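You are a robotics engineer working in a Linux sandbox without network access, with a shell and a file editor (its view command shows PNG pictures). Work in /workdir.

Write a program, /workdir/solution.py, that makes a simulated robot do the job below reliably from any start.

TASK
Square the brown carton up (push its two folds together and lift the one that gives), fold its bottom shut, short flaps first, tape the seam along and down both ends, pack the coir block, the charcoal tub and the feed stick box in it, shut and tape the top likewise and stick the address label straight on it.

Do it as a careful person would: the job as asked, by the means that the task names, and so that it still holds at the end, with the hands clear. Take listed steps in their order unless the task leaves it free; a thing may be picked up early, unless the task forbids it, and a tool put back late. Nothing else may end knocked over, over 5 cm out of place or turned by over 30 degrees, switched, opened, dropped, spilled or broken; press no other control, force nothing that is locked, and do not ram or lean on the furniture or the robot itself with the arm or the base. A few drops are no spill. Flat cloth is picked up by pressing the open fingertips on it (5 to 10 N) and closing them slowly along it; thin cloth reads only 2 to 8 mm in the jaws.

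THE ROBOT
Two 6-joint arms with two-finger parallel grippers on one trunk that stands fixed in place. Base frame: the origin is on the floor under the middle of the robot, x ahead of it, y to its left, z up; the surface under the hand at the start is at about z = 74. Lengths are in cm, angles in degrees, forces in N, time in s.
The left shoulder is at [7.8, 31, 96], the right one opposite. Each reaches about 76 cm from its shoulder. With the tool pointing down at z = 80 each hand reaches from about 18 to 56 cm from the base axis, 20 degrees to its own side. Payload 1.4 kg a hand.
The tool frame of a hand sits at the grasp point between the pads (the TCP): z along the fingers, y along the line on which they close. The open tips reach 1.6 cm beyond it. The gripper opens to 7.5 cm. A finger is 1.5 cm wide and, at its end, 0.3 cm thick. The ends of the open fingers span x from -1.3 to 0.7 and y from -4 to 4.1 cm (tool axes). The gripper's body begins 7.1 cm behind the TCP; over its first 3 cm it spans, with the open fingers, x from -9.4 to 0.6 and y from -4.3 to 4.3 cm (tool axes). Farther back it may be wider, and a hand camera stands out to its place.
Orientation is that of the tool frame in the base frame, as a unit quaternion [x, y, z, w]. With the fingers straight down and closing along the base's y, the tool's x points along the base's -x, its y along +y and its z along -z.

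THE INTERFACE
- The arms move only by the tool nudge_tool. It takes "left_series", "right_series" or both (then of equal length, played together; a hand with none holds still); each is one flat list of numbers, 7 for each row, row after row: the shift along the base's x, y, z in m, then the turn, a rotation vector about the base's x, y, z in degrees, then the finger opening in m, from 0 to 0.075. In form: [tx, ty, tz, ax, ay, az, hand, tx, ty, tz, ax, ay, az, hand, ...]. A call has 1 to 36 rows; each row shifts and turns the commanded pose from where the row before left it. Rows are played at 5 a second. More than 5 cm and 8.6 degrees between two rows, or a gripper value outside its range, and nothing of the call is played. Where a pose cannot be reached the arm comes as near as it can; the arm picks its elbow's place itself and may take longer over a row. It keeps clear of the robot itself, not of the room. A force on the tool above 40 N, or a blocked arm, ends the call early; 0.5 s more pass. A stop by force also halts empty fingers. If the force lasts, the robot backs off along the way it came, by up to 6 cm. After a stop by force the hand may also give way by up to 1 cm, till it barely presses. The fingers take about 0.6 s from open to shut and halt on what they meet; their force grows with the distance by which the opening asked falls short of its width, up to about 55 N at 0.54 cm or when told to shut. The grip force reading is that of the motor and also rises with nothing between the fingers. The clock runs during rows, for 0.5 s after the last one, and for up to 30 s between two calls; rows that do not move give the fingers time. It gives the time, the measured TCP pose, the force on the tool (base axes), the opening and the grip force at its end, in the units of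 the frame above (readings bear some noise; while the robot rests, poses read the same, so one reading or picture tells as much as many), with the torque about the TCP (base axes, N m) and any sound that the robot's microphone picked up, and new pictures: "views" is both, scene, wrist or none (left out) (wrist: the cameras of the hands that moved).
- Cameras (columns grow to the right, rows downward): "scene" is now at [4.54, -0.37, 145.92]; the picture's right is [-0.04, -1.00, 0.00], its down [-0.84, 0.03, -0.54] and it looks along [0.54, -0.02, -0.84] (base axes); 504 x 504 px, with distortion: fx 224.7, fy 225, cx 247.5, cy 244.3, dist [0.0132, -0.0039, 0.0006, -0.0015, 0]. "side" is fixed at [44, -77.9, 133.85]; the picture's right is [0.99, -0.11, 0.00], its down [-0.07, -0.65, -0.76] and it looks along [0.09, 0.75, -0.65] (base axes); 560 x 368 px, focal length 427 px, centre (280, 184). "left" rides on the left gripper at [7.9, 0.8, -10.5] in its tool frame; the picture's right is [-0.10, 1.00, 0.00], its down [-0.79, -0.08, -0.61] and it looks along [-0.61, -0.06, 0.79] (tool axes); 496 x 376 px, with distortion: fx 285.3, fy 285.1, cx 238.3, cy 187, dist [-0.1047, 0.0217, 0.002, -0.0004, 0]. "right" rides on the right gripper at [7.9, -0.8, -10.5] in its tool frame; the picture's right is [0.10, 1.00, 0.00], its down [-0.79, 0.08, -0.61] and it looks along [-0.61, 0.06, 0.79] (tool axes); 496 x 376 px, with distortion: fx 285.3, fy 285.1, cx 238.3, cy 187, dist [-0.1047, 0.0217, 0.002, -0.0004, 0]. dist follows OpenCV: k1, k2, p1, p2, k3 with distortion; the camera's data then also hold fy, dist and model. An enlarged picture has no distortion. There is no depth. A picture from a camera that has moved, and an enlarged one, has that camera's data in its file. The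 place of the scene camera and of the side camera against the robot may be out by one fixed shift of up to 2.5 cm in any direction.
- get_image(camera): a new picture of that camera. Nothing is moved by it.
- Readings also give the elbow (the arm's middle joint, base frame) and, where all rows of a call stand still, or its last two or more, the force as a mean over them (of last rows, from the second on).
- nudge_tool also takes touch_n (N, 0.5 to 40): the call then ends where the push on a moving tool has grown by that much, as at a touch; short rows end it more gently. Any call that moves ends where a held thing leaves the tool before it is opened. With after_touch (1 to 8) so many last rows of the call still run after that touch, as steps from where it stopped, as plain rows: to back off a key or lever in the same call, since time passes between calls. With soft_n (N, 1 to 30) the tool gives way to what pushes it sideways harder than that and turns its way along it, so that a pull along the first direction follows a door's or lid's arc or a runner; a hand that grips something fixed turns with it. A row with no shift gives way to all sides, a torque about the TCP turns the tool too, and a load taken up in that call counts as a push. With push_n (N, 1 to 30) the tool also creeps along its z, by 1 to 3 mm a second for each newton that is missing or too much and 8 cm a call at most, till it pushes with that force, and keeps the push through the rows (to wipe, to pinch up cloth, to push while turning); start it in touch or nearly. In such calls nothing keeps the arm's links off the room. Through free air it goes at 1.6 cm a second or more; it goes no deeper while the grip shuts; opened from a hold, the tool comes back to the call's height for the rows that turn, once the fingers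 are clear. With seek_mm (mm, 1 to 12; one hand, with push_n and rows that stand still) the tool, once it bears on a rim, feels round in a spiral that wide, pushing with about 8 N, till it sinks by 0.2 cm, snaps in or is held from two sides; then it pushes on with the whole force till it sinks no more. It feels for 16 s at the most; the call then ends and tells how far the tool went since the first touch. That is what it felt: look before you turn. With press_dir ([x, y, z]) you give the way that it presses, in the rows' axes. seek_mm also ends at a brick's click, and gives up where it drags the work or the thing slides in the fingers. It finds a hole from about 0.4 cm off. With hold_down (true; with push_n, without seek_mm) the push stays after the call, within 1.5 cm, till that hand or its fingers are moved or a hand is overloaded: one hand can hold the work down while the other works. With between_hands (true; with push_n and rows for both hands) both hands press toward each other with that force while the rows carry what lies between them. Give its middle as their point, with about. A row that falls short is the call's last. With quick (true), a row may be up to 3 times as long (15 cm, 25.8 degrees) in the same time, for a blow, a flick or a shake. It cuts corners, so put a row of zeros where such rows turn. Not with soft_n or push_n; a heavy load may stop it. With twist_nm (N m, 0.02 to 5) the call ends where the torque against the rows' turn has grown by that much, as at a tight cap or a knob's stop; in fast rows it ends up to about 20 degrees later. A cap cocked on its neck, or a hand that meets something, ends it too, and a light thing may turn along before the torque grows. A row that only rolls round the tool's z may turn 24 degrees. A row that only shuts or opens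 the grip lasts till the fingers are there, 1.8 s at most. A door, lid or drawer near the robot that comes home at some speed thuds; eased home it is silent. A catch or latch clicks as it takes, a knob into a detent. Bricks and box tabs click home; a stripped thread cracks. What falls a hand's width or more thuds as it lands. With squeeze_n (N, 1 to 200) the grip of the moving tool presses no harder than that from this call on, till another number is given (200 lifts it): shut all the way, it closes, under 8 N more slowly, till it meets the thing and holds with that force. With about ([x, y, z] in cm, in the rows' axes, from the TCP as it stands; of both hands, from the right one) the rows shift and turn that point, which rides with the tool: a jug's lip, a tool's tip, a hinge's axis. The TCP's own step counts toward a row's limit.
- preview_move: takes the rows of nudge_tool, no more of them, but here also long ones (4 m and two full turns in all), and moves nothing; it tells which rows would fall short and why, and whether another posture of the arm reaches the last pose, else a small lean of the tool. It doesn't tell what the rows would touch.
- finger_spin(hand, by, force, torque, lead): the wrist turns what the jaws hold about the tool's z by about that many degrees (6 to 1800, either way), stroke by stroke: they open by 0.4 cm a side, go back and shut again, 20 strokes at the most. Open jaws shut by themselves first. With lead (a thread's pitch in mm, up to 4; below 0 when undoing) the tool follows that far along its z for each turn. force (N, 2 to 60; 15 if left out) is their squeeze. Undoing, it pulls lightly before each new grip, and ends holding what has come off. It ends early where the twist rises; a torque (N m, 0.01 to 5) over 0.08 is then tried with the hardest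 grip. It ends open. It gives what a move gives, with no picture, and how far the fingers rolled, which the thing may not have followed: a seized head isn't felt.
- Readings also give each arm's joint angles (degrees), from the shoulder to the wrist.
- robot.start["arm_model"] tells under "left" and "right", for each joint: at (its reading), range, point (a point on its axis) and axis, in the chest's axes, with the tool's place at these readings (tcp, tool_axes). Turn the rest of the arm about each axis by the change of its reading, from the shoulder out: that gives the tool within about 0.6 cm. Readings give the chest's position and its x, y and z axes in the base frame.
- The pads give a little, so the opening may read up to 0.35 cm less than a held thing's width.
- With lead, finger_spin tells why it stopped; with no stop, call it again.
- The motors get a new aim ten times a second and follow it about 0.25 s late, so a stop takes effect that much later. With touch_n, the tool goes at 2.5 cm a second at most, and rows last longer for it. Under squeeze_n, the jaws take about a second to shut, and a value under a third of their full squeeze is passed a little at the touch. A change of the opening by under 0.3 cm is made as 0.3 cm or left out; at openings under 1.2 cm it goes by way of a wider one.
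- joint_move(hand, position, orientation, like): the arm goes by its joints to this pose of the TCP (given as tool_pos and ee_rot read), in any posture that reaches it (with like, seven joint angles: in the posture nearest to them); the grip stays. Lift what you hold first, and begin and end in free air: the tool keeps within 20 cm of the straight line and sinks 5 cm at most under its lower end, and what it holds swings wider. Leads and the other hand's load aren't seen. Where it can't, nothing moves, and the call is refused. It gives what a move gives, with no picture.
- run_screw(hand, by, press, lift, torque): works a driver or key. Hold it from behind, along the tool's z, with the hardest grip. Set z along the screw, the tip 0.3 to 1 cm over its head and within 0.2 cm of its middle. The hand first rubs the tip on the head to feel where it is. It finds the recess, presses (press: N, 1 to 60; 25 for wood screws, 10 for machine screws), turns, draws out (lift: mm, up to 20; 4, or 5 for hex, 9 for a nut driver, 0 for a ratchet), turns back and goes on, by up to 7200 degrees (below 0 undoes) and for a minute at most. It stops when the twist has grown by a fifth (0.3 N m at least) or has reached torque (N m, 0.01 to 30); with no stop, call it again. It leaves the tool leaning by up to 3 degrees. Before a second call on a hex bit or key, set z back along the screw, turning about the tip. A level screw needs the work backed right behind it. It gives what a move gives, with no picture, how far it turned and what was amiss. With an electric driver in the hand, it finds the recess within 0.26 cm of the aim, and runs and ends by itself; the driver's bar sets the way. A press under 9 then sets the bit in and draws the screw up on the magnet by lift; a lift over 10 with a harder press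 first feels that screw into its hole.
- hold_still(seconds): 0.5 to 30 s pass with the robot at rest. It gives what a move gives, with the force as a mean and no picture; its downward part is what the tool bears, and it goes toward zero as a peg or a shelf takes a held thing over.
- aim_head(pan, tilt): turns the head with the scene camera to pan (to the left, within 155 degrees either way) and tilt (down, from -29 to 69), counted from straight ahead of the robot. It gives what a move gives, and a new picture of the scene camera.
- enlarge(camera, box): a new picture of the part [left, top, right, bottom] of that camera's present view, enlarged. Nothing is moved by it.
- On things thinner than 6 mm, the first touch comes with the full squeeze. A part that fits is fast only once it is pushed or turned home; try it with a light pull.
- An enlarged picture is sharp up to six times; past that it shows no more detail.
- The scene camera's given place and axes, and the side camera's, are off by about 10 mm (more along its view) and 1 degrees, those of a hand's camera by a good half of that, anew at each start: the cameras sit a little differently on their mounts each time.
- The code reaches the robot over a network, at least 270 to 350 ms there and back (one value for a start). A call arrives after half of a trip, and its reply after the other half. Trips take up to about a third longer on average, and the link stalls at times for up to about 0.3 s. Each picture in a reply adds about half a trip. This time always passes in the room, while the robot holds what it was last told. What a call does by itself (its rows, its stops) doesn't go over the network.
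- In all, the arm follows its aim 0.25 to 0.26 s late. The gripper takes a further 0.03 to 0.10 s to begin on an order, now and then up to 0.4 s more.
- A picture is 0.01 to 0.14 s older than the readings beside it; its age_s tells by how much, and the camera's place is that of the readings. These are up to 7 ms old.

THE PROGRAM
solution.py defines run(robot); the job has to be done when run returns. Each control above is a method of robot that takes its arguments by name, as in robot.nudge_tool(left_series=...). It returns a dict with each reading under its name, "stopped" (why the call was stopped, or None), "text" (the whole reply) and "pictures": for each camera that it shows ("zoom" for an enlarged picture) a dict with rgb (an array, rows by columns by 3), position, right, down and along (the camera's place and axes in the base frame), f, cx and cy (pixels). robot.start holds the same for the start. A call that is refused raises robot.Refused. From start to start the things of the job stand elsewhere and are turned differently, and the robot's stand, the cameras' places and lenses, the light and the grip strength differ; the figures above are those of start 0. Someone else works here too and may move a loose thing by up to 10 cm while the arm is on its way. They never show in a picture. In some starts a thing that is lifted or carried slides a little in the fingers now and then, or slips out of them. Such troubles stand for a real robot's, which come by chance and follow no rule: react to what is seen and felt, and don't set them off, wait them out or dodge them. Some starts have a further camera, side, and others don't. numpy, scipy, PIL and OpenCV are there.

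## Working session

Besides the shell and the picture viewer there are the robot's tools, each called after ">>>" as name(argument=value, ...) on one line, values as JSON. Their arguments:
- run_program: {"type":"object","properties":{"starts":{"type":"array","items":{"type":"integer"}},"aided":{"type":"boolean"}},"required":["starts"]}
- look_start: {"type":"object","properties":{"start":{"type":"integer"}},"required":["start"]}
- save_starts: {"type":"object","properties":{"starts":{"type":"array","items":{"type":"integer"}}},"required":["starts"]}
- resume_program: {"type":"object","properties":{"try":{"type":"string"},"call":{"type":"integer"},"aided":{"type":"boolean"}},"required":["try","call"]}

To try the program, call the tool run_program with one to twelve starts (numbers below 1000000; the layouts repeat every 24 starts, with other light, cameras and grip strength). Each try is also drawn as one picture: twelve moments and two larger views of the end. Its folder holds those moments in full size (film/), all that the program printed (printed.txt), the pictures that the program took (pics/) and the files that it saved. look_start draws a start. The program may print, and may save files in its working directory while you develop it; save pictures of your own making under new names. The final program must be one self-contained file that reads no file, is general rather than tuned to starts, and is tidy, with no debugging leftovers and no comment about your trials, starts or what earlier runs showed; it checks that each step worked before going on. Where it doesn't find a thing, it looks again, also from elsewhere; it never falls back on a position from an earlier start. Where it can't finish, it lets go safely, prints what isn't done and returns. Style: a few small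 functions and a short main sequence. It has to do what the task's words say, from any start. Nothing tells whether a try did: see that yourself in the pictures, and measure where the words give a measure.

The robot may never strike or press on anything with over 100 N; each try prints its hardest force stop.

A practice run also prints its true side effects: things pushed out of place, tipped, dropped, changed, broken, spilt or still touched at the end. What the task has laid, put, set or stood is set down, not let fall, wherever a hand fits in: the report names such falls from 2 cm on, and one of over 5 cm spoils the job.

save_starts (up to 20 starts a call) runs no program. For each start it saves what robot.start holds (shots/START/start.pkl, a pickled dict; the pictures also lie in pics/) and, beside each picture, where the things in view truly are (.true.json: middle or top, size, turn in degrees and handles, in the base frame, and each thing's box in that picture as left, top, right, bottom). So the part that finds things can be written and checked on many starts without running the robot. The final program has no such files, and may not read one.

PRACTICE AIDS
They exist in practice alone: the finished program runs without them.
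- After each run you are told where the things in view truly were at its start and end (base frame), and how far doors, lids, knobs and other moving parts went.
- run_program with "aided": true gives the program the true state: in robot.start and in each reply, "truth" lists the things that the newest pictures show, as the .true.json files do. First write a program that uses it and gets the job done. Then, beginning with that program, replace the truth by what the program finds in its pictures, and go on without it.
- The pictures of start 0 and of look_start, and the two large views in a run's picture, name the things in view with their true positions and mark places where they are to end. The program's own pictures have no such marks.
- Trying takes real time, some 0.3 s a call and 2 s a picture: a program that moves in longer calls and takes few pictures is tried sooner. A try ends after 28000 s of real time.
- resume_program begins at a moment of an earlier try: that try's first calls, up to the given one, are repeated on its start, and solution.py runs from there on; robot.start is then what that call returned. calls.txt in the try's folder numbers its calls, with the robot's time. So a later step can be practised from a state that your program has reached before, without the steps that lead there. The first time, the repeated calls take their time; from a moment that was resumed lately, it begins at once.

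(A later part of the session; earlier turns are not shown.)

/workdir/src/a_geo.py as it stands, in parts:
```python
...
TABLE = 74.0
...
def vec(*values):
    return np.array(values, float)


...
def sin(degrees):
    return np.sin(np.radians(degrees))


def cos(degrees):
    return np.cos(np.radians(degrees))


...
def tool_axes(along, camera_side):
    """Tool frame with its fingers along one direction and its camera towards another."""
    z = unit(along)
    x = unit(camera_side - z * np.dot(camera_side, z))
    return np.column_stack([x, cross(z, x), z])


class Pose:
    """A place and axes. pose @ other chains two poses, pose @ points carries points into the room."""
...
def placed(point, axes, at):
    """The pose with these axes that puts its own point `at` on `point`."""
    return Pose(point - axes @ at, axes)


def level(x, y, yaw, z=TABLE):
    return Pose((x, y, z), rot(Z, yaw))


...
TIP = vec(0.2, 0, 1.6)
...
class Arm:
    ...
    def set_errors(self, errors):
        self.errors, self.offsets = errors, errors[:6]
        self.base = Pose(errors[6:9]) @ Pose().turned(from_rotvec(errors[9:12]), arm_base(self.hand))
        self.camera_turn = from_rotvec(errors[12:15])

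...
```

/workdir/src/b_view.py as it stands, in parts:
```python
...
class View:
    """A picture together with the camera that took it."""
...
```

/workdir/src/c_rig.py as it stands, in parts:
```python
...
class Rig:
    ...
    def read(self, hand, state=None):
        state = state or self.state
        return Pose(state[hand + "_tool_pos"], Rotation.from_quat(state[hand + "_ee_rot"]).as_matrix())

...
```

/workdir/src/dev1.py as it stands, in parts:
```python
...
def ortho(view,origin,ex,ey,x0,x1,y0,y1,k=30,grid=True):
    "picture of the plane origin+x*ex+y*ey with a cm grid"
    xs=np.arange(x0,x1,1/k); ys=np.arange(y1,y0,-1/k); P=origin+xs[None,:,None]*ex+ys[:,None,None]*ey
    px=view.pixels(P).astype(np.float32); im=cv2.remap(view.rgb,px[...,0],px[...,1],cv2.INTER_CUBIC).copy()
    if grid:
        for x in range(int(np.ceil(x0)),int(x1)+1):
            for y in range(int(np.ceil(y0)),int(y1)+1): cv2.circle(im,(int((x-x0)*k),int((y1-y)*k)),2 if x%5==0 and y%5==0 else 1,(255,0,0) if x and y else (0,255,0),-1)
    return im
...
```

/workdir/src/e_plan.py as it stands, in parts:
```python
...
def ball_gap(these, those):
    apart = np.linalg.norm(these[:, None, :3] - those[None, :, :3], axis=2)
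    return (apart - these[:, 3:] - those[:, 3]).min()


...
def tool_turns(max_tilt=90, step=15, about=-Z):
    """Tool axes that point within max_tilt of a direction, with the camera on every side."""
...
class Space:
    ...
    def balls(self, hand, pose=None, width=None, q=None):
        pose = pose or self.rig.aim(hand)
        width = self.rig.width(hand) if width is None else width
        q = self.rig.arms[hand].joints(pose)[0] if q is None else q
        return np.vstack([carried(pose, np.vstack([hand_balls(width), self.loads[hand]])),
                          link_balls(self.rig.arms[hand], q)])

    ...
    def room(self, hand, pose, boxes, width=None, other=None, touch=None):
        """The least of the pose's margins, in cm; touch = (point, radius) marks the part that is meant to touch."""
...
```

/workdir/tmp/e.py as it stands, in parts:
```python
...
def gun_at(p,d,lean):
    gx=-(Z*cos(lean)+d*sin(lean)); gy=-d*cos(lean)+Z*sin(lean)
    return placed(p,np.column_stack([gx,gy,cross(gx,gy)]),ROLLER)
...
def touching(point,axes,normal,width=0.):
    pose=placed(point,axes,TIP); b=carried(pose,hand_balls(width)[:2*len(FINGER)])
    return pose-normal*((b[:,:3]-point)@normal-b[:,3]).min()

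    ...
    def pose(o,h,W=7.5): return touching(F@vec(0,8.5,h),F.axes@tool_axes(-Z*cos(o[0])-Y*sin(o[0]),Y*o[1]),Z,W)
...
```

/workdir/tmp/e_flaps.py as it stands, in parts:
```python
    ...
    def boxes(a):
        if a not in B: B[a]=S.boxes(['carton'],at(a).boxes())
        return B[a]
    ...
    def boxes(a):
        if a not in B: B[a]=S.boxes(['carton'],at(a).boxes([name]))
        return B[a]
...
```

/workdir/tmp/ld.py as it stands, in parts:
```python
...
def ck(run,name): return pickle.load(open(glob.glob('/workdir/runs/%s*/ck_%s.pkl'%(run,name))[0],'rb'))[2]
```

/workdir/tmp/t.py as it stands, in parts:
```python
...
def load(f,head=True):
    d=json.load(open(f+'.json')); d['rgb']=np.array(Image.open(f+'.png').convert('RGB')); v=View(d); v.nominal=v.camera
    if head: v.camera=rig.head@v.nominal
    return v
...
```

View /workdir/tmp/a.png

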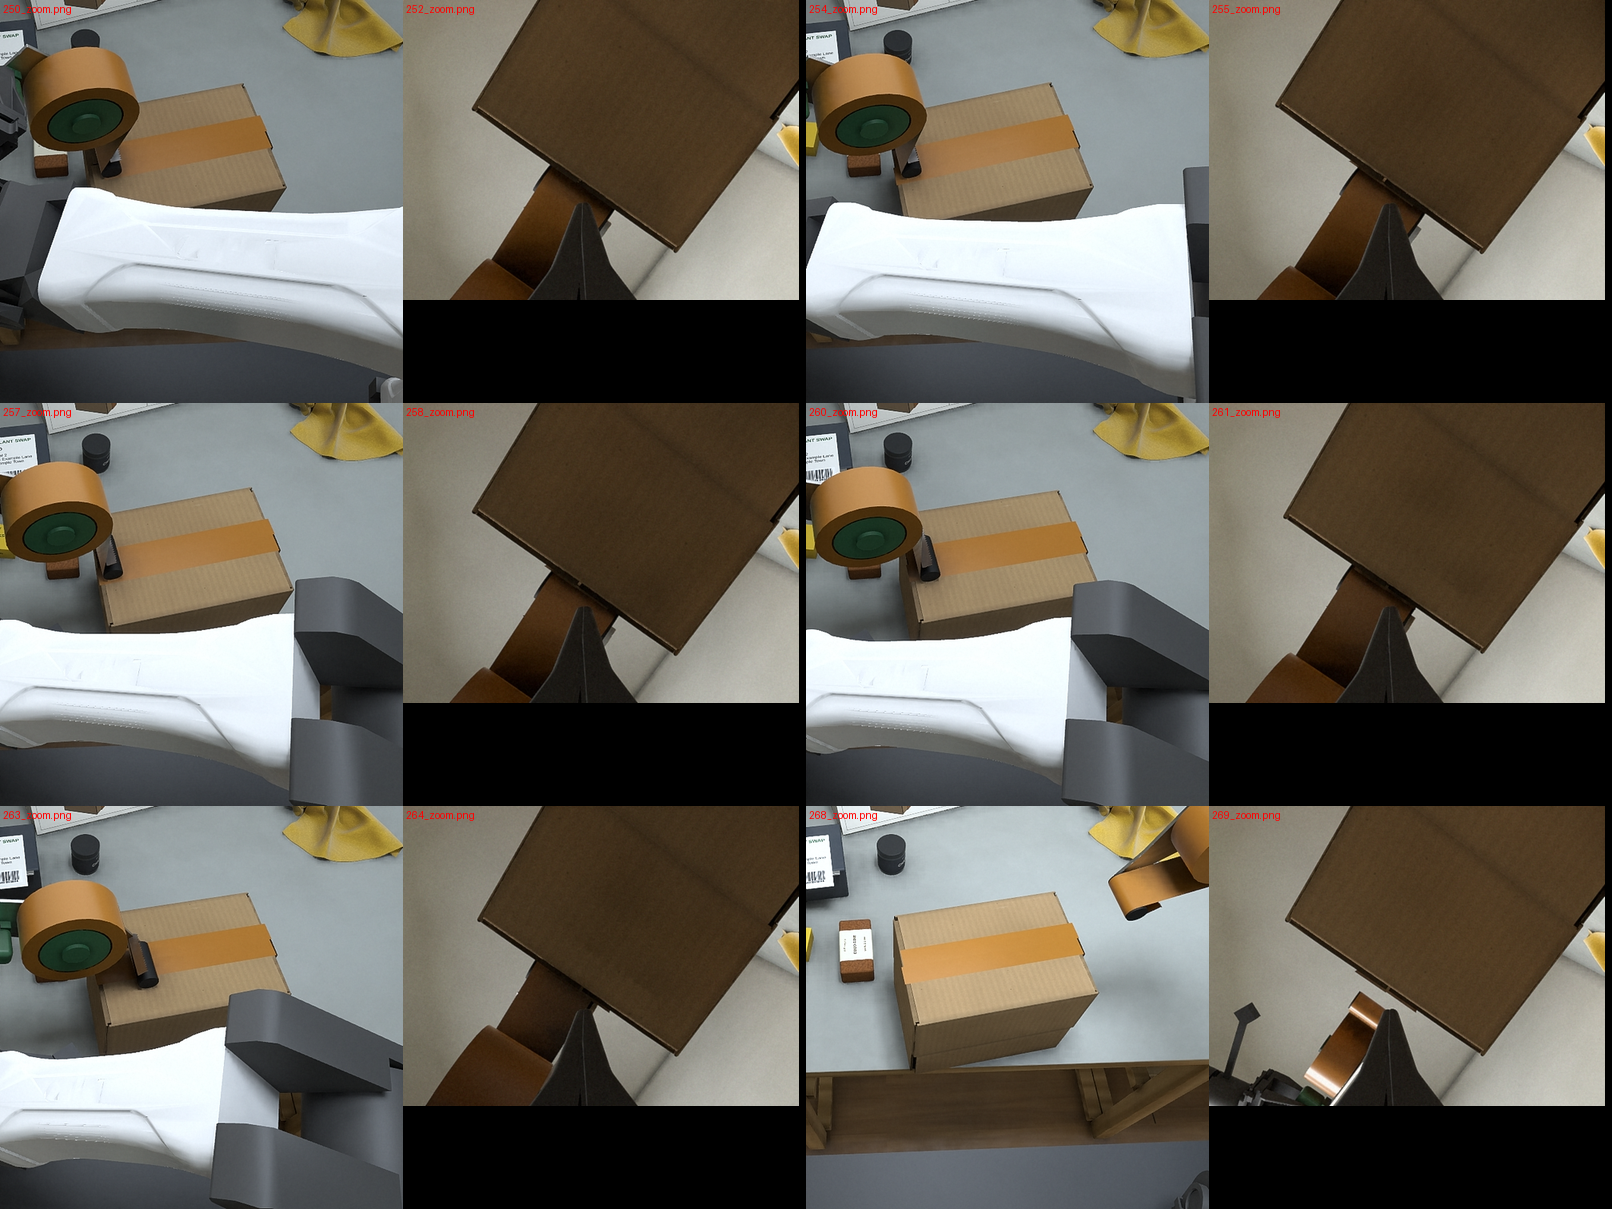

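```bash
cd /workdir; cat tmp/lay.py; python3 tmp/lay.py; cat tmp/e_square.py; cat tmp/e_flaps.py; cat m; cat tmp/ld.py
```

```text
import json,pickle
exec(open('src/kin.py').read())
np.set_printoptions(precision=0,suppress=True,linewidth=190)
for s in range(24):
    T={}
    for c in('scene','side','left','right'):
        for t in json.load(open('shots/%d/pics/000_%s.true.json'%(s,c)))['things']: T[t['name']]=t
    b=T['brown carton back wall']; yaw=bearing(-np.array(b['axis'])); u=heading(yaw); v=heading(yaw+90); c=np.array(b['centre'])+15*v
    dl=lambda p,h='left':np.linalg.norm((p-arm_base(h))[:2])
    def loc(n,h=None):
        if n not in T: return '      ?      '
        p=np.array(T[n]['centre']); return '%3.0f,%3.0f'%((p-c)@u,(p-c)@v)+(' y%4.0f'%wrap(T[n]['yaw']-yaw+(90 if 'lab' in n else 0)) if h else '')+' d%2.0f'%dl(p,h or 'left')
    print('%2d'%s,'%2.0f,%3.0f'%tuple(c[:2]),'yaw%4.0f'%yaw,'L:fold %2.0f ctr %2.0f R:ctr %2.0f fold %2.0f'%(dl(c+11*v),dl(c),dl(c,'right'),dl(c-26*v,'right')),'|coir',loc('coir block'),'|tub',loc('charcoal tub'),'|box',loc('feed stick box'),'|lab',loc('address label','left'),'|gun',loc('green tape gun','right'))
 0 45,-14 yaw  -3 L:fold 52 ctr 59 R:ctr 43 fold 39 |coir   2, 17 d50 |tub  22, 13 d70 |box   4, 30 d47 |lab  16, 27 y  10 d60 |gun   4,-35 y   8 d45
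 1 43,-14 yaw  -0 L:fold 50 ctr 58 R:ctr 40 fold 38 |coir  -9, 18 d39 |tub  -8, 30 d33 |box   3, 28 d43 |lab  12, 22 y   0 d54 |gun       ?      
 2 37, -9 yaw  -2 L:fold 42 ctr 50 R:ctr 38 fold 30 |coir   3, 22 d39 |tub  -9, 27 d26 |box   3, 33 d36 |lab  20, 24 y   9 d54 |gun  10,-33 y  14 d42
 3 46, -5 yaw   3 L:fold 46 ctr 53 R:ctr 48 fold 42 |coir  -7, 20 d36 |tub   3, 28 d42 |box   3, 18 d45 |lab  13, 22 y -12 d53 |gun   4,-33 y  -2 d47
 4 45,-18 yaw  -2 L:fold 54 ctr 62 R:ctr 41 fold 41 |coir  -4, 17 d47 |tub -17, 26 d31 |box  -9, 27 d38 |lab  10, 22 y -24 d56 |gun       ?      
 5 38, -7 yaw  23 L:fold 39 ctr 49 R:ctr 39 fold 42 |coir  -1, 20 d30 |tub   9, 16 d39 |box   8, 28 d29 |lab  23, 14 y -24 d49 |gun       ?      
 6 43,-14 yaw   2 L:fold 49 ctr 57 R:ctr 41 fold 39 |coir -13, 15 d37 |tub -17, 29 d24 |box  -8, 24 d35 |lab   9, 21 y -16 d50 |gun       ?      
 7 44,-26 yaw  37 L:fold 57 ctr 68 R:ctr 38 fold 56 |coir   8, 19 d48 |tub  14, 24 d45 |box  20, 15 d55 |lab  27,  6 y -31 d66 |gun -16,-32 y -38 d54
 8 41,-22 yaw  21 L:fold 52 ctr 62 R:ctr 36 fold 47 |coir   6, 23 d42 |tub  15, 14 d55 |box  18, 24 d49 |lab  30, 15 y -15 d63 |gun  -6,-38 y -11 d52
 9 33,-18 yaw  23 L:fold 44 ctr 55 R:ctr 30 fold 40 |coir   3, 22 d35 |tub  14, 21 d40 |box  19, 28 d36 |lab  26, 18 y -26 d49 |gun  -7,-34 y -34 d41
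10 38,-13 yaw  -7 L:fold 46 ctr 54 R:ctr 36 fold 30 |coir  -6, 15 d39 |tub  -9, 25 d31 |box   6, 20 d47 |lab  15, 21 y -19 d55 |gun  12,-33 y  13 d43
11 37,-19 yaw   9 L:fold 48 ctr 58 R:ctr 33 fold 38 |coir   6, 17 d46 |tub  -5, 24 d35 |box   8, 27 d41 |lab  22, 18 y -29 d57 |gun   1,-42 y  -4 d49
12 50, -9 yaw -30 L:fold 57 ctr 58 R:ctr 49 fold 31 |coir -21, 12 d36 |tub -27, 19 d31 |box -14, 24 d45 |lab  -2, 26 y   9 d57 |gun  18,-31 y  43 d47
13 29,-17 yaw  10 L:fold 42 ctr 53 R:ctr 27 fold 31 |coir   3, 27 d30 |tub  17, 15 d48 |box  16, 26 d39 |lab  28, 21 y -16 d52 |gun       ?      
14 39,-16 yaw  20 L:fold 46 ctr 56 R:ctr 36 fold 43 |coir  -0, 20 d37 |tub   5, 32 d30 |box  15, 24 d43 |lab  26, 18 y -18 d56 |gun  -6,-36 y -12 d45
15 43,-10 yaw  -0 L:fold 47 ctr 54 R:ctr 42 fold 37 |coir  -9, 18 d36 |tub -12, 27 d27 |box   2, 22 d43 |lab  12, 22 y   0 d52 |gun       ?      
16 49,-16 yaw  10 L:fold 54 ctr 63 R:ctr 45 fold 49 |coir   1, 19 d48 |tub   0, 29 d42 |box  13, 26 d54 |lab  21, 18 y -17 d65 |gun  -0,-33 y   9 d52
17 34, -8 yaw -26 L:fold 43 ctr 47 R:ctr 35 fold 16 |coir -17, 14 d26 |tub -23, 23 d18 |box  -8, 19 d33 |lab  -0, 26 y  48 d41 |gun  14,-33 y  27 d30
18 43,-16 yaw  26 L:fold 48 ctr 59 R:ctr 40 fold 49 |coir   0, 20 d40 |tub   5, 30 d33 |box  15, 22 d45 |lab  23, 16 y -12 d55 |gun       ?      
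19 42,-14 yaw   9 L:fold 48 ctr 57 R:ctr 39 fold 41 |coir  -7, 19 d37 |tub  -4, 29 d32 |box   9, 23 d46 |lab  18, 16 y -18 d57 |gun       ?      
20 45,-15 yaw  16 L:fold 50 ctr 60 R:ctr 42 fold 47 |coir   3, 19 d46 |tub   5, 27 d41 |box  15, 22 d52 |lab  24, 18 y -15 d61 |gun       ?      
21 53,-24 yaw  -0 L:fold 64 ctr 72 R:ctr 47 fold 51 |coir  -9, 18 d53 |tub -15, 29 d41 |box   3, 18 d62 |lab  12, 22 y   0 d67 |gun       ?      
22 40,-21 yaw   6 L:fold 52 ctr 61 R:ctr 35 fold 41 |coir  -3, 21 d42 |tub   0, 31 d37 |box   8, 19 d51 |lab  22, 18 y -18 d62 |gun   6,-35 y   9 d51
23 53,-24 yaw   5 L:fold 63 ctr 72 R:ctr 47 fold 53 |coir  -3, 17 d56 |tub -11, 26 d45 |box   3, 26 d55 |lab  15, 21 y  -1 d69 |gun       ?      
G0=level(46.9,-49,5); ROLLER=vec(14.2,-5.1,3.0)
def grasp(t,x=-5.5): return Pose((x,-1.7,2.6),tool_axes(vec(sin(t),0,-cos(t)),-X))
def gun_at(p,d,lean):
    gx=-(Z*cos(lean)+d*sin(lean)); gy=-d*cos(lean)+Z*sin(lean)
    return placed(p,np.column_stack([gx,gy,cross(gx,gy)]),ROLLER)
def gs(job,tag):
    rig=job.rig; g=rig.pose('right')@job.g.inverse(); a=rig.aim('right')@job.g.inverse()
    print(tag,'roller',g@ROLLER,'cmd',a@ROLLER,'F',rig.force('right').round(0),'T',rig.state['right_torque'],'w',rig.width('right'),(rig.state['stopped'] or '')[:50]); extra(rig)

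def ease(job):
    rig,S=job.rig,job.space; F=job.flat; c=Carton(F); L,R=rig.arms['left'],rig.arms['right']
    LA=tool_axes(vec(sin(32),-.15,-cos(32)),Y); hold=lambda u,w:tip(F,(u,0,w),LA)
    RA=tool_axes(vec(0,sin(8),-cos(8)),-X)
    at=lambda th,d:tip(F,(-3,-11-15*cos(th)-.2+d,max(.15,15*sin(th)-.3-th/70)),RA)
    push=lambda th,f:R.pressing(at(th,0),F.axes@vec(0,f,2*(th>3)))
    S.travel('right',at(0,-1)+Z*8,width=0); rig.move({'right':at(0,-1)+Z*1},speed=2); rig.move({'right':at(0,-1)-Z*1.5},speed=.3,touch_n=7); st(rig,'table',F,'right')
    S.travel('left',hold(-13.8,4),width=0); rig.move({'left':hold(-13.8,-1.5)},speed=.3,touch_n=7); z0=tipof(rig,'left',F)[2]; st(rig,'table',F,'left')
    H=lambda f:L.pressing(hold(-12.0,z0+.3),F.axes@vec(0,-f,-16))
    rig.move({'left':[hold(-13.8,z0+.65),hold(-12.0,z0+.65),hold(-12.0,z0+.2),H(0)]},speed=.4,rest=2); st(rig,'hold',F,'left')
    rig.move({'right':[at(0,-1),push(0,7)],'left':[H(0),H(3)]},speed=.5,rest=1); st(rig,'push',F)
    for a,b in((4,30),(30,60),(60,85)):
        rig.move({'right':[push(th,np.interp(th,(20,60),(7,3))) for th in np.linspace(a,b,7)]},speed=.6,rest=1); st(rig,'arc%d'%b,F); see(job)
    rig.move({'right':[at(70,0),at(55,0),at(36,0),at(36,-2.5)+Z*3],'left':[H(2),H(0),H(0),H(0)]},speed=1); rig.move({'left':[hold(-12,.5),hold(-13.5,2),hold(-17,5)]},speed=1); see(job,'released')
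    assert job.carton.angle>8 or DRY
BACK=vec(-2.2,0,-.2)


def bend(job,top,shift):
    rig,S=job.rig,job.space; c=job.carton; F=c.pose; th0=c.angle; L,R=rig.arms['left'],rig.arms['right']
    RA=tool_axes(vec(0,sin(40),-cos(40)),-X); UP=TIP+vec(0,1.5,0)*np.sign(RA[1,1])
    slide=lambda th:-shift*min(1,max(0,(th-th0)/(95-th0)))
    LA=lambda th:tool_axes(vec(.3,0,0)+rot(X,-np.interp(th,(40,90,110),(20,40,50)))@-Z,-X)
    left=lambda th,f,d=0:L.pressing(tip(F,(-1,11.1+.3/sin(th)-.9/np.tan(np.radians(th))+slide(th)-d,1.3),LA(th)),F.axes@vec(0,-f,0))
    over=lambda th:np.interp(th,(35,50,70,90,110),(4,3.3,2.5,2,1.5))
    height=lambda th:.7+15*sin(th)
    right=lambda th,f,d=0,z=None:R.pressing(tip(F,(-1,-11-15*cos(th)+over(th)+slide(th)+d,z or height(th)),RA,UP),F.axes@vec(0,f,0))
    S.travel('left',left(th0,0,-1)+Z*8,width=0); rig.move({'left':left(th0,0,-1)},speed=1.5)
    S.travel('right',right(th0,0,-6)+Z*2,width=3); rig.move({'right':[right(th0,0,-5)+Z*.6,right(th0,0,-1)+Z*.3]},speed=1.5); st(rig,'at',F); see(job,'at',side=True)
    ths=np.linspace(th0,108,16)
    rig.move({'left':[left(t,2) for t in ths],'right':[right(t,2,0,height(min(t,90))) for t in ths]},speed=.8,rest=1); st(rig,'sq',F); see(job,'108',side=True)
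    rig.move({'right':[right(111,1),right(116,0),right(116,0)],'left':[left(110,0),left(110,0,-2),left(110,0,-5)+Z*2]},speed=.8)
    rig.move({'left':left(110,0,-13)+Z*16}); see(job,'left off')
    rig.move({'right':[right(a,0) for a in np.linspace(116,top,6)]},speed=.8,rest=2); st(rig,'top',F,'right'); see(job,'top')
    rig.move({'right':[right(a,0) for a in np.linspace(top,95,8)]+[right(95,0,-3)+Z*4]},speed=1.2)
    see(job,'released')
def square(job): bend(job,142,8)
ROLLER=vec(14.2,-5.1,3.0)
def grasp(t,x=-5.5): return Pose((x,-1.7,2.6),tool_axes(vec(sin(t),0,-cos(t)),-X))
def rev(t,x=-5.5): return Pose((x,-1.7,2.6),tool_axes(vec(sin(t),0,-cos(t)),X))
def gun_at(p,d,lean):
    gx=-(Z*cos(lean)+d*sin(lean)); gy=-d*cos(lean)+Z*sin(lean)
    return placed(p,np.column_stack([gx,gy,cross(gx,gy)]),ROLLER)
def gs(job,tag):
    rig=job.rig; g=rig.pose('right')@job.g.inverse(); a=rig.aim('right')@job.g.inverse()
    print(tag,'roller',g@ROLLER,'cmd',a@ROLLER,'F',rig.force('right').round(0),'T',rig.state['right_torque'],'w',rig.width('right'),(rig.state['stopped'] or '')[:50]); extra(rig)
def touching(point,axes,normal,width=0.):
    pose=placed(point,axes,TIP); b=carried(pose,hand_balls(width)[:2*len(FINGER)])
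    return pose-normal*((b[:,:3]-point)@normal-b[:,3]).min()
def carry(job,goal,grip=(0,0),force=6):
    rig,S=job.rig,job.space; c=job.carton; a=c.stance(); goal=np.array(goal,float)
    at=lambda k,lift=1.5:c.moved(*(a+(goal-a)*k),lift)
    keys=[at(0,0),at(.33),at(.66),at(1,0)]; boxes=[S.boxes(['carton'],k.boxes()) for k in keys]
    def left(k,o,gap=0):
        beta,psi,side=o; w=k.wall('left'); s=w.axes@heading(psi); n=w.axes[:,2]
        return touching(w@vec(grip[0],-grip[1],CARD+gap),tool_axes(-n*cos(beta)-s*sin(beta),s*side),n,7)
    def right(k,ax,gap=0):
        w=k.wall('right'); return touching(w@vec(grip[0],grip[1],CARD+gap),rot(Z,k.stance()[2])@ax,w.axes[:,2])
    def rooms(h,f,wd):
        return lambda o:(S.room(h,f(k,o),b,wd,touch=(f(k,o)@TIP,6)) for k,b in zip(keys,boxes))
    t0=time.time()
    lo=S.best([(b,p,s) for b in(10,20,30,40) for p in range(0,360,15) for s in(1,-1)],rooms('left',left,7),'clamp l',lambda o:o[0]/100)
    ro=S.best(tool_turns(60,15,Y),rooms('right',right,0),'clamp r',lambda ax:(1-ax[1,2])*2)
    print('left',lo,np.array(list(rooms('left',left,7)(lo))),'right',ro[:,2],np.array(list(rooms('right',right,0)(ro))),'%.1fs'%(time.time()-t0))
    S.travel('left',left(c,lo,2),width=7); S.travel('right',right(c,ro,2),width=0)
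    def hold(k,f):
        n=k.wall('left').axes[:,2]
        return rig.arms['left'].pressing(left(k,lo),-n*f),rig.arms['right'].pressing(right(k,ro),n*f)
    def go(*pairs,**kw):
        return rig.move(dict(zip(SIDE,zip(*pairs))),**kw)
    go(hold(c,0),hold(c,force),speed=.6,rest=1); st(rig,'clamp',Pose()); see(job,'clamp')
    go(hold(at(0),force),*[hold(at(k),force) for k in np.linspace(0,.5,8)[1:]],speed=1.2); see(job,'half',side=True); cshow(at(.5),'want')
    go(*[hold(at(k),force) for k in np.linspace(.5,1,8)[1:]],hold(at(1,-.2),force),speed=1.2,rest=1); st(rig,'down',Pose()); see(job,'down'); cshow(at(1,0),'want')
    e=at(1,0); go(hold(e,0),(left(e,lo,2.5),right(e,ro,2.5)),speed=.8); see(job,'free',side=True); print(job.carton.stance())


def swing(job,name,goal):
    rig,S=job.rig,job.space; c=job.carton; a=c.stance(); gx,gy,gyaw,gtip=goal
    def late(t,lift):
        p=vec(gx,gy,0)+heading(gyaw)*(7.8*sin(t)-12.7*cos(t)-7.8)
        return vec(p[0],p[1],gyaw,gtip-90+t,lift,np.interp(t,(62,90),(-12,-14)))
    def state(s): return c.moved(*s[:5]).changed(flaps={name:s[5]})
    first=vec(*a,0,-25); path=[state(s) for s in [*np.linspace(first,late(62,.7),8),late(70,.3),late(80,0),late(90,.1)]]
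    keys=[path[i] for i in(0,4,7,10)]; boxes=[S.boxes(['carton'],k.boxes()) for k in keys]
    def pose(k,o):
        h,skew,side,along=o
        return k.flap(*name)@Pose((5.6,along,CARD/2),tool_axes(-heading(skew),side*heading(skew+90)))
    def entry(o,back): return Pose(pose(c,o).pos,pose(path[0],o).axes)@Pose(-Z*back)
    e=path[-1].changed(flaps={name:-4})
    def rooms(o):
        yield S.room(o[0],entry(o,6),S.boxes(),5)
        yield S.room(o[0],pose(e,o)@Pose(-Z*7),boxes[-1],4)
        for k,b in zip(keys,boxes): yield S.room(o[0],pose(k,o),b,.3,touch=(pose(k,o).pos,7))
    t0=time.time()
    o=S.best([(h,sk,s,al) for h in SIDE for sk in range(-70,71,10) for s in(1,-1) for al in(-8,-4,0,4,8)],rooms,'swing',lambda o:abs(o[3])/10+abs(o[1])/100)
    h=o[0]; print(o,np.array(list(rooms(o))),'%.1fs'%(time.time()-t0))
    other='left' if h=='right' else 'right'
    S.travel(other,PARK[other]); S.travel(h,entry(o,6),width=5); rig.move({h:entry(o,0)},speed=1.5,rest=1); see(job,'at',side=True)
    rig.move({h:pose(path[0],o)},speed=.5,grip=0,rest=2); print('w',rig.width(h)); see(job,'pinched')
    rig.move({h:[pose(k,o) for k in path[1:5]]},speed=1.5); see(job,'half'); cshow(path[4],'want')
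    rig.move({h:[pose(k,o) for k in path[5:8]]},speed=1.5); see(job,'up',side=True); cshow(path[7],'want')
    rig.move({h:[pose(k,o) for k in path[8:]]},speed=1,rest=2); see(job,'down',side=True); cshow(path[-1],'want'); show(rig,'down',h)
    rig.move({h:pose(e,o)},speed=.5,rest=1); rig.set_grip(h,4); rig.move({h:pose(e,o)@Pose(-Z*7)},speed=1.5); see(job,'free',side=True); print(job.carton.stance())
def up(job): swing(job,('back',BOTTOM),(39,-13,10,90))

def fold_pair(job,pairs,end,top,r=5.5,stops=(45,90),W=7):
    rig,S=job.rig,job.space; c=job.carton; names=[(n,end) for n in pairs.values()]
    at=lambda a:c.changed(flaps={n:a for n in names})
    def pose(h,ax,a,gap=0):
        t,side,skew=ax; f=c.flap(pairs[h],end,a); n=c.wall(pairs[h]).axes[:,2]; skew=skew*max(0,1-a/80)
        return touching(f@vec(r+.5-W/2*abs(sin(skew)),0,CARD+gap),rot(f.axes[:,2],skew)@tool_axes(-Z*cos(t)-n*sin(t),n*side),f.axes[:,2],W)
    a0=min(c.flaps[n] for n in names); keys=np.linspace(a0,top,4); boxes=[S.boxes(['carton'],at(a).boxes()) for a in keys]; ax={}
    for h in SIDE:
        def rooms(o):
            for a,b in zip(keys[::-1],boxes[::-1]):
                other=S.balls('left',pose('left',ax['left'],a),W) if ax else None
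                p=pose(h,o,a); yield S.room(h,p,b,W,other,touch=(p@TIP,5.5))
        n=c.wall(pairs[h]).axes[:,2]; t0=time.time()
        o=S.best([(t,s,k) for t in range(10,60,5) for s in(1,-1) for k in(0,10,-10,20,-20)],rooms,'fold',lambda o:abs(o[0]-35)/50+abs(o[2])/50); print(h,o,np.array(list(rooms(o))),'%.1fs'%(time.time()-t0)); ax[h]=o
    for h in SIDE: S.travel(h,pose(h,ax[h],a0,2),width=W)
    last=a0; rig.move({h:pose(h,ax[h],a0,.5) for h in SIDE},speed=1,rest=3); print('     F',*[rig.force(h).round(1) for h in SIDE])
    for a in (*stops,top):
        rig.move({h:[pose(h,ax[h],b) for b in np.linspace(last,a,4)[1:]] for h in SIDE},speed=.7,rest=3); last=a; see(job,'%d'%a,side=a==top); print('     F',*[rig.force(h).round(1) for h in SIDE],*[rig.pose(h)@TIP-rig.aim(h)@TIP for h in SIDE])
        if job.carton.angle<70: return
    rig.move({h:[pose(h,ax[h],b) for b in np.linspace(top,top-45,6)[1:]] for h in SIDE},speed=1.5); see(job,'back',side=True)
    rig.move({h:rig.aim(h)@Pose(-Z*3) for h in SIDE}); see(job,'free')
def shorts(job): fold_pair(job,dict(left='left',right='right'),BOTTOM,135,stops=(5,15,30,60,90,115))
def longs(job): fold_pair(job,dict(left='front',right='back'),BOTTOM,91,5.3,(45,))

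def pinchfold(job,name,tops=(65,60,55,50,45)):
    rig,S=job.rig,job.space; c=job.carton; at=lambda a:c.changed(flaps={name:a}); r=6.; a0=c.flaps[name]
    def held(o,a):
        h,lam,side,along,skew=o
        return c.flap(*name,a)@Pose((r,along,CARD/2),tool_axes(-heading(skew),side*heading(skew+90)))
    B={}
    def boxes(a):
        if a not in B: B[a]=S.boxes(['carton'],at(a).boxes())
        return B[a]
    out=lambda o:held(o,o[1]*.55)@Pose(-Z*4.5)
    def rooms(o):
        for a in(o[1],a0): yield S.room(o[0],held(o,a),boxes(a),.3,touch=(held(o,a).pos,4))
        yield S.room(o[0],held(o,a0)@Pose(-Z*4.5),boxes(a0),3)+.5
        yield S.room(o[0],out(o),boxes(o[1]*.55),3)+.5
    t0=time.time()
    o=S.best([(h,l,s,al,sk) for h in SIDE for l in tops for s in(1,-1) for al in range(-4,5,2) for sk in range(-40,41,10)],rooms,'pinchfold',lambda o:abs(tops[0]-o[1])/25+abs(o[4])/200,enough=1.5)
    print(o,np.array(list(rooms(o))),'%.1fs'%(time.time()-t0)); h=o[0]
    other='left' if h=='right' else 'right'; S.travel(other,PARK[other]); S.travel(h,held(o,a0)@Pose(-Z*4.5),width=3); rig.move({h:held(o,a0)},speed=1.5); rig.set_grip(h,0)
    rig.move({h:[held(o,b) for b in np.linspace(a0,o[1],8)[1:]]},speed=1.2,rest=2); see(job,'top')
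    rig.move({h:[held(o,b) for b in np.linspace(o[1],o[1]*.55,4)[1:]]},speed=1.2); rig.set_grip(h,3); rig.move({h:out(o)},speed=1.5); see(job,'free')
def pre(job): pinchfold(job,('left',BOTTOM)); pinchfold(job,('right',BOTTOM))
def shorts(job): fold_pair(job,dict(left='left',right='right'),BOTTOM,120,stops=(45,60,80,100))


def between(keys,axes,a):
    k=min(max(np.searchsorted(keys,a)-1,0),len(keys)-2); part=np.clip((a-keys[k])/(keys[k+1]-keys[k]),0,1)
    return Pose(axes=axes[k]).towards(Pose(axes=axes[k+1]),part).axes
def shorts(job,end=BOTTOM,top=162,r=6.3):
    rig,S=job.rig,job.space; c=job.carton; names=[(n,end) for n in SHORT]
    at=lambda a:c.changed(flaps={n:a for n in names})
    pose=lambda h,a,ax,gap=0:placed(c.flap(h,end,a)@vec(r,0,CARD+.25+gap),ax,TIP)
    a0=min(c.flaps[n] for n in names); keys=np.linspace(a0,150,6); ax={}; mid=Pose(c.middle(),c.pose.axes)
    for h in SIDE:
        t0=time.time(); wall=[(mid@Pose(-Y*SIDE[h]*10),vec(30,10,15))]
        steps=[(lambda x,a=a:pose(h,a,x),S.boxes(['carton'],at(a).boxes()+wall),None) for a in keys]
        ax[h]=S.sweep(h,steps,tool_turns(60,12),'fold')[0]
        print(h,'%.1fs'%(time.time()-t0),np.array([S.room(h,f(x),b,0,touch=(f(x)@TIP,2.5)) for (f,b,q),x in zip(steps,ax[h])]),*[(x[:,2].round(1),x[:,0].round(1)) for x in ax[h][::5]])
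    P=lambda h,a,gap=0:pose(h,a,between(keys,ax[h],a),gap)
    for h in SIDE: S.travel(h,P(h,a0,2),width=0)
    last=a0; rig.move({h:P(h,a0,.5) for h in SIDE},speed=1,rest=3)
    for a in (50,90,135,152,top):
        rig.move({h:[P(h,b) for b in np.linspace(last,a,6)[1:]] for h in SIDE},speed=.8,rest=3); last=a; see(job,'%d'%a); print('     F',*[rig.force(h).round(1) for h in SIDE],*[rig.pose(h)@TIP-rig.aim(h)@TIP for h in SIDE])
        if job.carton.angle<70: return
    rig.move({h:[P(h,b) for b in np.linspace(top,60,8)[1:]] for h in SIDE},speed=1.5); see(job,'back',side=True)

def longs(job,end=BOTTOM,top=93,r=6.):
    rig,S=job.rig,job.space; c=job.carton; names=[(n,end) for n in LONG]
    at=lambda a:c.changed(flaps={n:a for n in names})
    pose=lambda n,a,ax,gap=0:placed(c.flap(n,end,a)@vec(r,0,CARD+.25+gap),ax,TIP)
    a0=min(c.flaps[n] for n in names); keys=np.linspace(a0,90,5); mid=Pose(c.middle(),c.pose.axes); plans=[]
    for pair in(LONG,LONG[::-1]):
        wall=dict(zip(SIDE,pair)); ax={}; tot=0
        try:
            for h in SIDE:
                t0=time.time(); fence=[] if ax else [(mid@Pose((end*34,-10,0)),vec(17,10,30))]
                steps=[(lambda x,a=a:pose(wall[h],a,x),S.boxes(['carton'],at(a).boxes()+fence),S.balls('left',pose(wall['left'],a,ax['left'][k]),0) if ax else None) for k,a in enumerate(keys)]
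                ax[h],p=S.sweep(h,steps,tool_turns(72,12),'fold'); tot+=p
                print(h,wall[h],'%.1fs'%(time.time()-t0),np.array([S.room(h,f(x),b,0,q,touch=(f(x)@TIP,2.5)) for (f,b,q),x in zip(steps,ax[h])]),*[(x[:,2].round(1),x[:,0].round(1)) for x in ax[h][::4]])
            plans.append((tot,wall,ax))
        except Failed as e: print(e)
    _,wall,ax=min(plans,key=lambda p:p[0])
    P=lambda h,a,gap=0:pose(wall[h],a,between(keys,ax[h],a),gap)
    for h in SIDE: S.travel(h,P(h,a0,2),width=0)
    last=a0; rig.move({h:P(h,a0,.5) for h in SIDE},speed=1,rest=3)
    for a in (20,50,80,top):
        rig.move({h:[P(h,b) for b in np.linspace(last,a,6)[1:]] for h in SIDE},speed=.8,rest=3); last=a; see(job,'%d'%a); print('     F',*[rig.force(h).round(1) for h in SIDE],*[rig.pose(h)@TIP-rig.aim(h)@TIP for h in SIDE])
        if job.carton.angle<70: return
    rig.move({h:[P(h,b) for b in np.linspace(top,25,8)[1:]] for h in SIDE},speed=1.5); see(job,'back',side=True)

def pinchlong(job,name,tops=(82,78,74,70)):
    rig,S=job.rig,job.space; c=job.carton; at=lambda a:c.changed(flaps={name:a}); r=6.; a0=c.flaps[name]
    def held(o,a):
        h,lam,side,along,skew=o
        return c.flap(*name,a)@Pose((r,along*np.sign(skew),CARD/2),tool_axes(-heading(skew),side*heading(skew+90)))
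    B={}
    def boxes(a):
        if a not in B: B[a]=S.boxes(['carton'],at(a).boxes([name]))
        return B[a]
    out=lambda o:held(o,o[1]*.52)@Pose(-Z*4.5)
    def rooms(o):
        for a in(o[1],a0,40): yield S.room(o[0],held(o,a),boxes(a),.3,touch=(held(o,a).pos,2.5))
        yield S.room(o[0],held(o,a0)@Pose(-Z*4.5),S.boxes(),3)+.5
        yield S.room(o[0],held(o,o[1]*.52),boxes(o[1]*.52),2)+.5
    t0=time.time()
    o=S.best([(h,l,s,al,sk) for h in SIDE for l in tops for s in(1,-1) for al in (9.5,8,5,0) for sk in range(-90,91,10)],rooms,'pinchfold',lambda o:abs(tops[0]-o[1])/15+abs(o[4])/100,enough=1.5)
    print(o,np.array(list(rooms(o))),'%.1fs'%(time.time()-t0)); h=o[0]
    other='left' if h=='right' else 'right'; S.travel(other,PARK[other]); S.travel(h,held(o,a0)@Pose(-Z*4.5),width=3); rig.move({h:held(o,a0)},speed=1.5); rig.set_grip(h,0)
    rig.move({h:[held(o,b) for b in np.linspace(a0,o[1]/2,5)[1:]]},speed=1.2,rest=2); see(job,'half'); show(rig,'half',h)
    rig.move({h:[held(o,b) for b in np.linspace(o[1]/2,o[1],5)[1:]]},speed=1.2,rest=2); see(job,'top'); show(rig,'top',h)
    rig.move({h:[held(o,b) for b in np.linspace(o[1],o[1]*.52,4)[1:]]},speed=1.2); rig.set_grip(h,2); rig.move({h:out(o)},speed=1.5); see(job,'free')
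def longs(job): pinchlong(job,('front',BOTTOM)); pinchlong(job,('back',BOTTOM))
#!/usr/bin/env python3
"""m step1,step2,.. [RUN CKPT] [+log] [+stay] : builds solution.py = src/[a-y]_*.py + dev1 + tmp/e.py + harness"""
import sys,glob,os,pickle,pickletools
os.chdir('/workdir'); fl=[x for x in sys.argv[1:] if x[0]=='+']; a=[x for x in sys.argv[1:] if x[0]!='+']
src=''.join(open(f).read() for f in sorted(glob.glob('src/[a-y]_*.py'))+['src/dev1.py','tmp/e.py'])
res=None
if len(a)>1:
    runs=[r for r in sorted(glob.glob('/workdir/runs/*'+('' if a[1]=='last' else a[1]+'*'))) if os.path.exists(r+'/ck_%s.pkl'%a[2])]
    res=runs[-1]+'/ck_%s.pkl'%a[2]
    n=next(arg for op,arg,_ in pickletools.genops(open(res,'rb')) if op.name.startswith('BININT'))
    print('resume',os.path.basename(runs[-1]),'call',n)
open('solution.py','w').write(src+'\nPLAN=[%s]\n_RESUME=%r\n_LOG=%r\n_AWAY=%r\n'%(a[0],res,'+log' in fl,'+away' in fl)+open('src/harness.py').read())
compile(open('solution.py').read(),'solution.py','exec')
if '+nodry' not in fl: os.system('python3 tmp/dry.py 0'+(' +v' if '+v' in fl else ''))
import glob,sys,types,pickle
__name__='sol'
exec(''.join(open(f).read() for f in sorted(glob.glob('/workdir/src/[a-y]_*.py'))+['/workdir/src/dev1.py']))
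m=types.ModuleType('sol'); m.__dict__.update(globals()); sys.modules['sol']=m
def ck(run,name): return pickle.load(open(glob.glob('/workdir/runs/%s*/ck_%s.pkl'%(run,name))[0],'rb'))[2]
```

```bash
cd /workdir && nproc && cat > tmp/t3.py <<'EOF'
exec(open('/workdir/tmp/ld.py').read()); exec(open('/workdir/tmp/e.py').read())
import multiprocessing as mp, itertools
job=ck('053','second'); S=job.space; rig=job.rig
for a in rig.arms.values(): a.set_errors(np.zeros(15))
S.things={'table':S.things['table']}
PATH1=[(-14,-5.5,-25),(-12.5,0,-20),(-11,1.2,-5),(-5,1.2,0),(0,1.2,0)]
PATH2=[(6,1.2,30),(11,1.2,45),(12.5,0,45),(12.5,-5.5,45),(12.5,-5.5,25),(15,-5.5,25)]
def ev(a):
    x,y,yaw,H=a; F=level(x,y,yaw,TABLE+H); B=S.boxes(more=[(F@Pose(-Z*H/2),vec(7.8,11.3,H/2))]); T=S.boxes()
    G=lambda s,h,l:gun_at(F@vec(0,s,h),F.axes[:,1],l)@job.g
    r=min(S.room('right',G(*p),T,2.2) for p in PATH1+PATH2)
    if r<0: return r,-9,-9,None
    o1=[S.balls('right',G(*p),2.2) for p in PATH1[2:]]; o2=[S.balls('right',G(*p),2.2) for p in PATH2]
    def best(opts,pose,others,W):
        top,ch=-9,None
        for o in opts:
            p=pose(o); m=S.room('left',p,B,W,touch=(p@TIP,6))
            if m>top:
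                b=S.balls('left',p,W); m=min(m,*[ball_gap(b,q)-1.5 for q in others])
                if m>top: top,ch=m,o
            if top>2: break
        return top,ch
    h1=best([(t,s) for t in range(10,70,5) for s in(1,-1)],lambda o:touching(F@vec(0,8.5,0),F.axes@tool_axes(-Z*cos(o[0])-Y*sin(o[0]),Y*o[1]),Z,7.5),o1,7.5)
    TT=tool_turns(48,12)
    h2=best([(k,u,s) for k in range(len(TT)) for u,s in((4,0),(5.5,-4),(5.5,3),(2,-3))],lambda o:placed(F@vec(o[1],o[2],.2),TT[o[0]],TIP),o2,0)
    return r,h1[0],h2[0],h2[1]
xs=(32,37,42,47); ys=(-30,-22,-14,-6); yaws=(0,15,30,45,60)
A=list(itertools.product(xs,ys,yaws,(18.1,10.8)))
with mp.get_context('fork').Pool() as P: R=dict(zip(A,P.map(ev,A)))
for x in xs:
    for y in ys:
        print(x,y,' | '.join(' '.join('%4.1f'%min(2,R[x,y,w,18.1][k],R[x,y,w,10.8][k]) for k in range(3)) for w in yaws))
EOF
sed -i "s/^__name__='sol'/__name__='sol'/" tmp/ld.py; sed -i 's/^with mp.get/sys.modules["sol"].ev=ev\nwith mp.get/' tmp/t3.py; time python3 tmp/t3.py
```

```text
2
32 -30  1.9  2.0 -3.9 | -2.8 -9.0 -9.0 | -3.5 -9.0 -9.0 | -3.1 -9.0 -9.0 | -12.1 -9.0 -9.0
32 -22  1.9  2.0 -4.8 | -2.8 -9.0 -9.0 | -5.5 -9.0 -9.0 | -3.5 -9.0 -9.0 | -2.0 -9.0 -9.0
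32 -14  0.5  2.0 -3.1 | -2.8 -9.0 -9.0 | -6.0 -9.0 -9.0 | -5.9 -9.0 -9.0 | -5.2 -9.0 -9.0
32 -6 -0.9 -9.0 -9.0 | -2.8 -9.0 -9.0 | -5.8 -9.0 -9.0 | -8.9 -9.0 -9.0 | -6.9 -9.0 -9.0
37 -30  2.0  2.0 -5.3 |  2.0  2.0 -1.8 | -1.3 -9.0 -9.0 | -1.6 -9.0 -9.0 | -6.6 -9.0 -9.0
37 -22  2.0  2.0 -4.3 |  2.0  2.0 -2.1 | -1.3 -9.0 -9.0 | -3.3 -9.0 -9.0 | -1.7 -9.0 -9.0
37 -14  1.7  2.0 -2.7 |  1.1  2.0 -2.8 | -1.8 -9.0 -9.0 | -4.4 -9.0 -9.0 | -3.5 -9.0 -9.0
37 -6  0.2  2.0 -2.6 |  0.2  2.0 -3.9 | -2.2 -9.0 -9.0 | -4.5 -9.0 -9.0 | -5.6 -9.0 -9.0
42 -30  2.0  2.0 -5.2 |  2.0  2.0 -3.4 |  1.0  2.0 -1.7 | -1.7 -9.0 -9.0 | -8.2 -9.0 -9.0
42 -22  2.0  2.0 -3.8 |  2.0  2.0 -3.2 |  2.0  2.0  0.3 |  0.6  2.0  0.8 | -1.8 -9.0 -9.0
42 -14  2.0  2.0 -2.7 |  2.0  2.0 -4.4 |  2.0  2.0 -0.0 |  0.6  2.0  1.5 |  0.3  2.0  2.0
42 -6 -0.1 -9.0 -9.0 |  2.0  2.0 -3.5 |  0.8  2.0 -3.1 | -0.6 -9.0 -9.0 | -0.7 -9.0 -9.0
47 -30  2.0  1.9 -5.6 |  2.0  2.0 -3.9 |  2.0  2.0 -2.6 | -2.2 -9.0 -9.0 | -10.3 -9.0 -9.0
47 -22  2.0  2.0 -3.1 |  2.0  2.0 -3.9 |  2.0  2.0 -1.4 |  1.4  2.0  0.4 | -4.5 -9.0 -9.0
47 -14  2.0  2.0 -1.8 |  2.0  2.0 -4.7 |  2.0  2.0 -1.2 |  2.0  2.0  0.6 | -1.2 -9.0 -9.0
47 -6 -1.3 -9.0 -9.0 |  2.0  2.0 -4.3 |  2.0  2.0 -2.6 |  2.0  2.0  0.9 |  0.2  2.0  2.0
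real	1m12.656s
user	2m6.678s
sys	0m0.074s
```

```bash
cd /workdir && cat > tmp/t4.py <<'EOF'
exec(open('/workdir/tmp/ld.py').read())
ims=[]
for s in range(24):
    st=pickle.load(open('shots/%d/start.pkl'%s,'rb')); v=View(st['pictures']['scene'])
    im=ortho(v,vec(0,0,74),-Y,X,-45,70,10,90,k=3.4,grid=False)
    for x in range(20,90,10):
        for y in range(-60,41,10): cv2.circle(im,(int((-y+45)*3.4),int((90-x)*3.4)),2 if x==40 and y==0 else 1,(255,0,0),-1)
    cv2.putText(im,str(s),(5,18),0,.7,(255,255,0),2); ims.append(im)
cv2.imwrite('tmp/a.png',np.vstack([np.hstack(ims[i:i+4]) for i in range(0,24,4)])[...,::-1])
EOF
python3 tmp/t4.py
```

```text
(no output)
```

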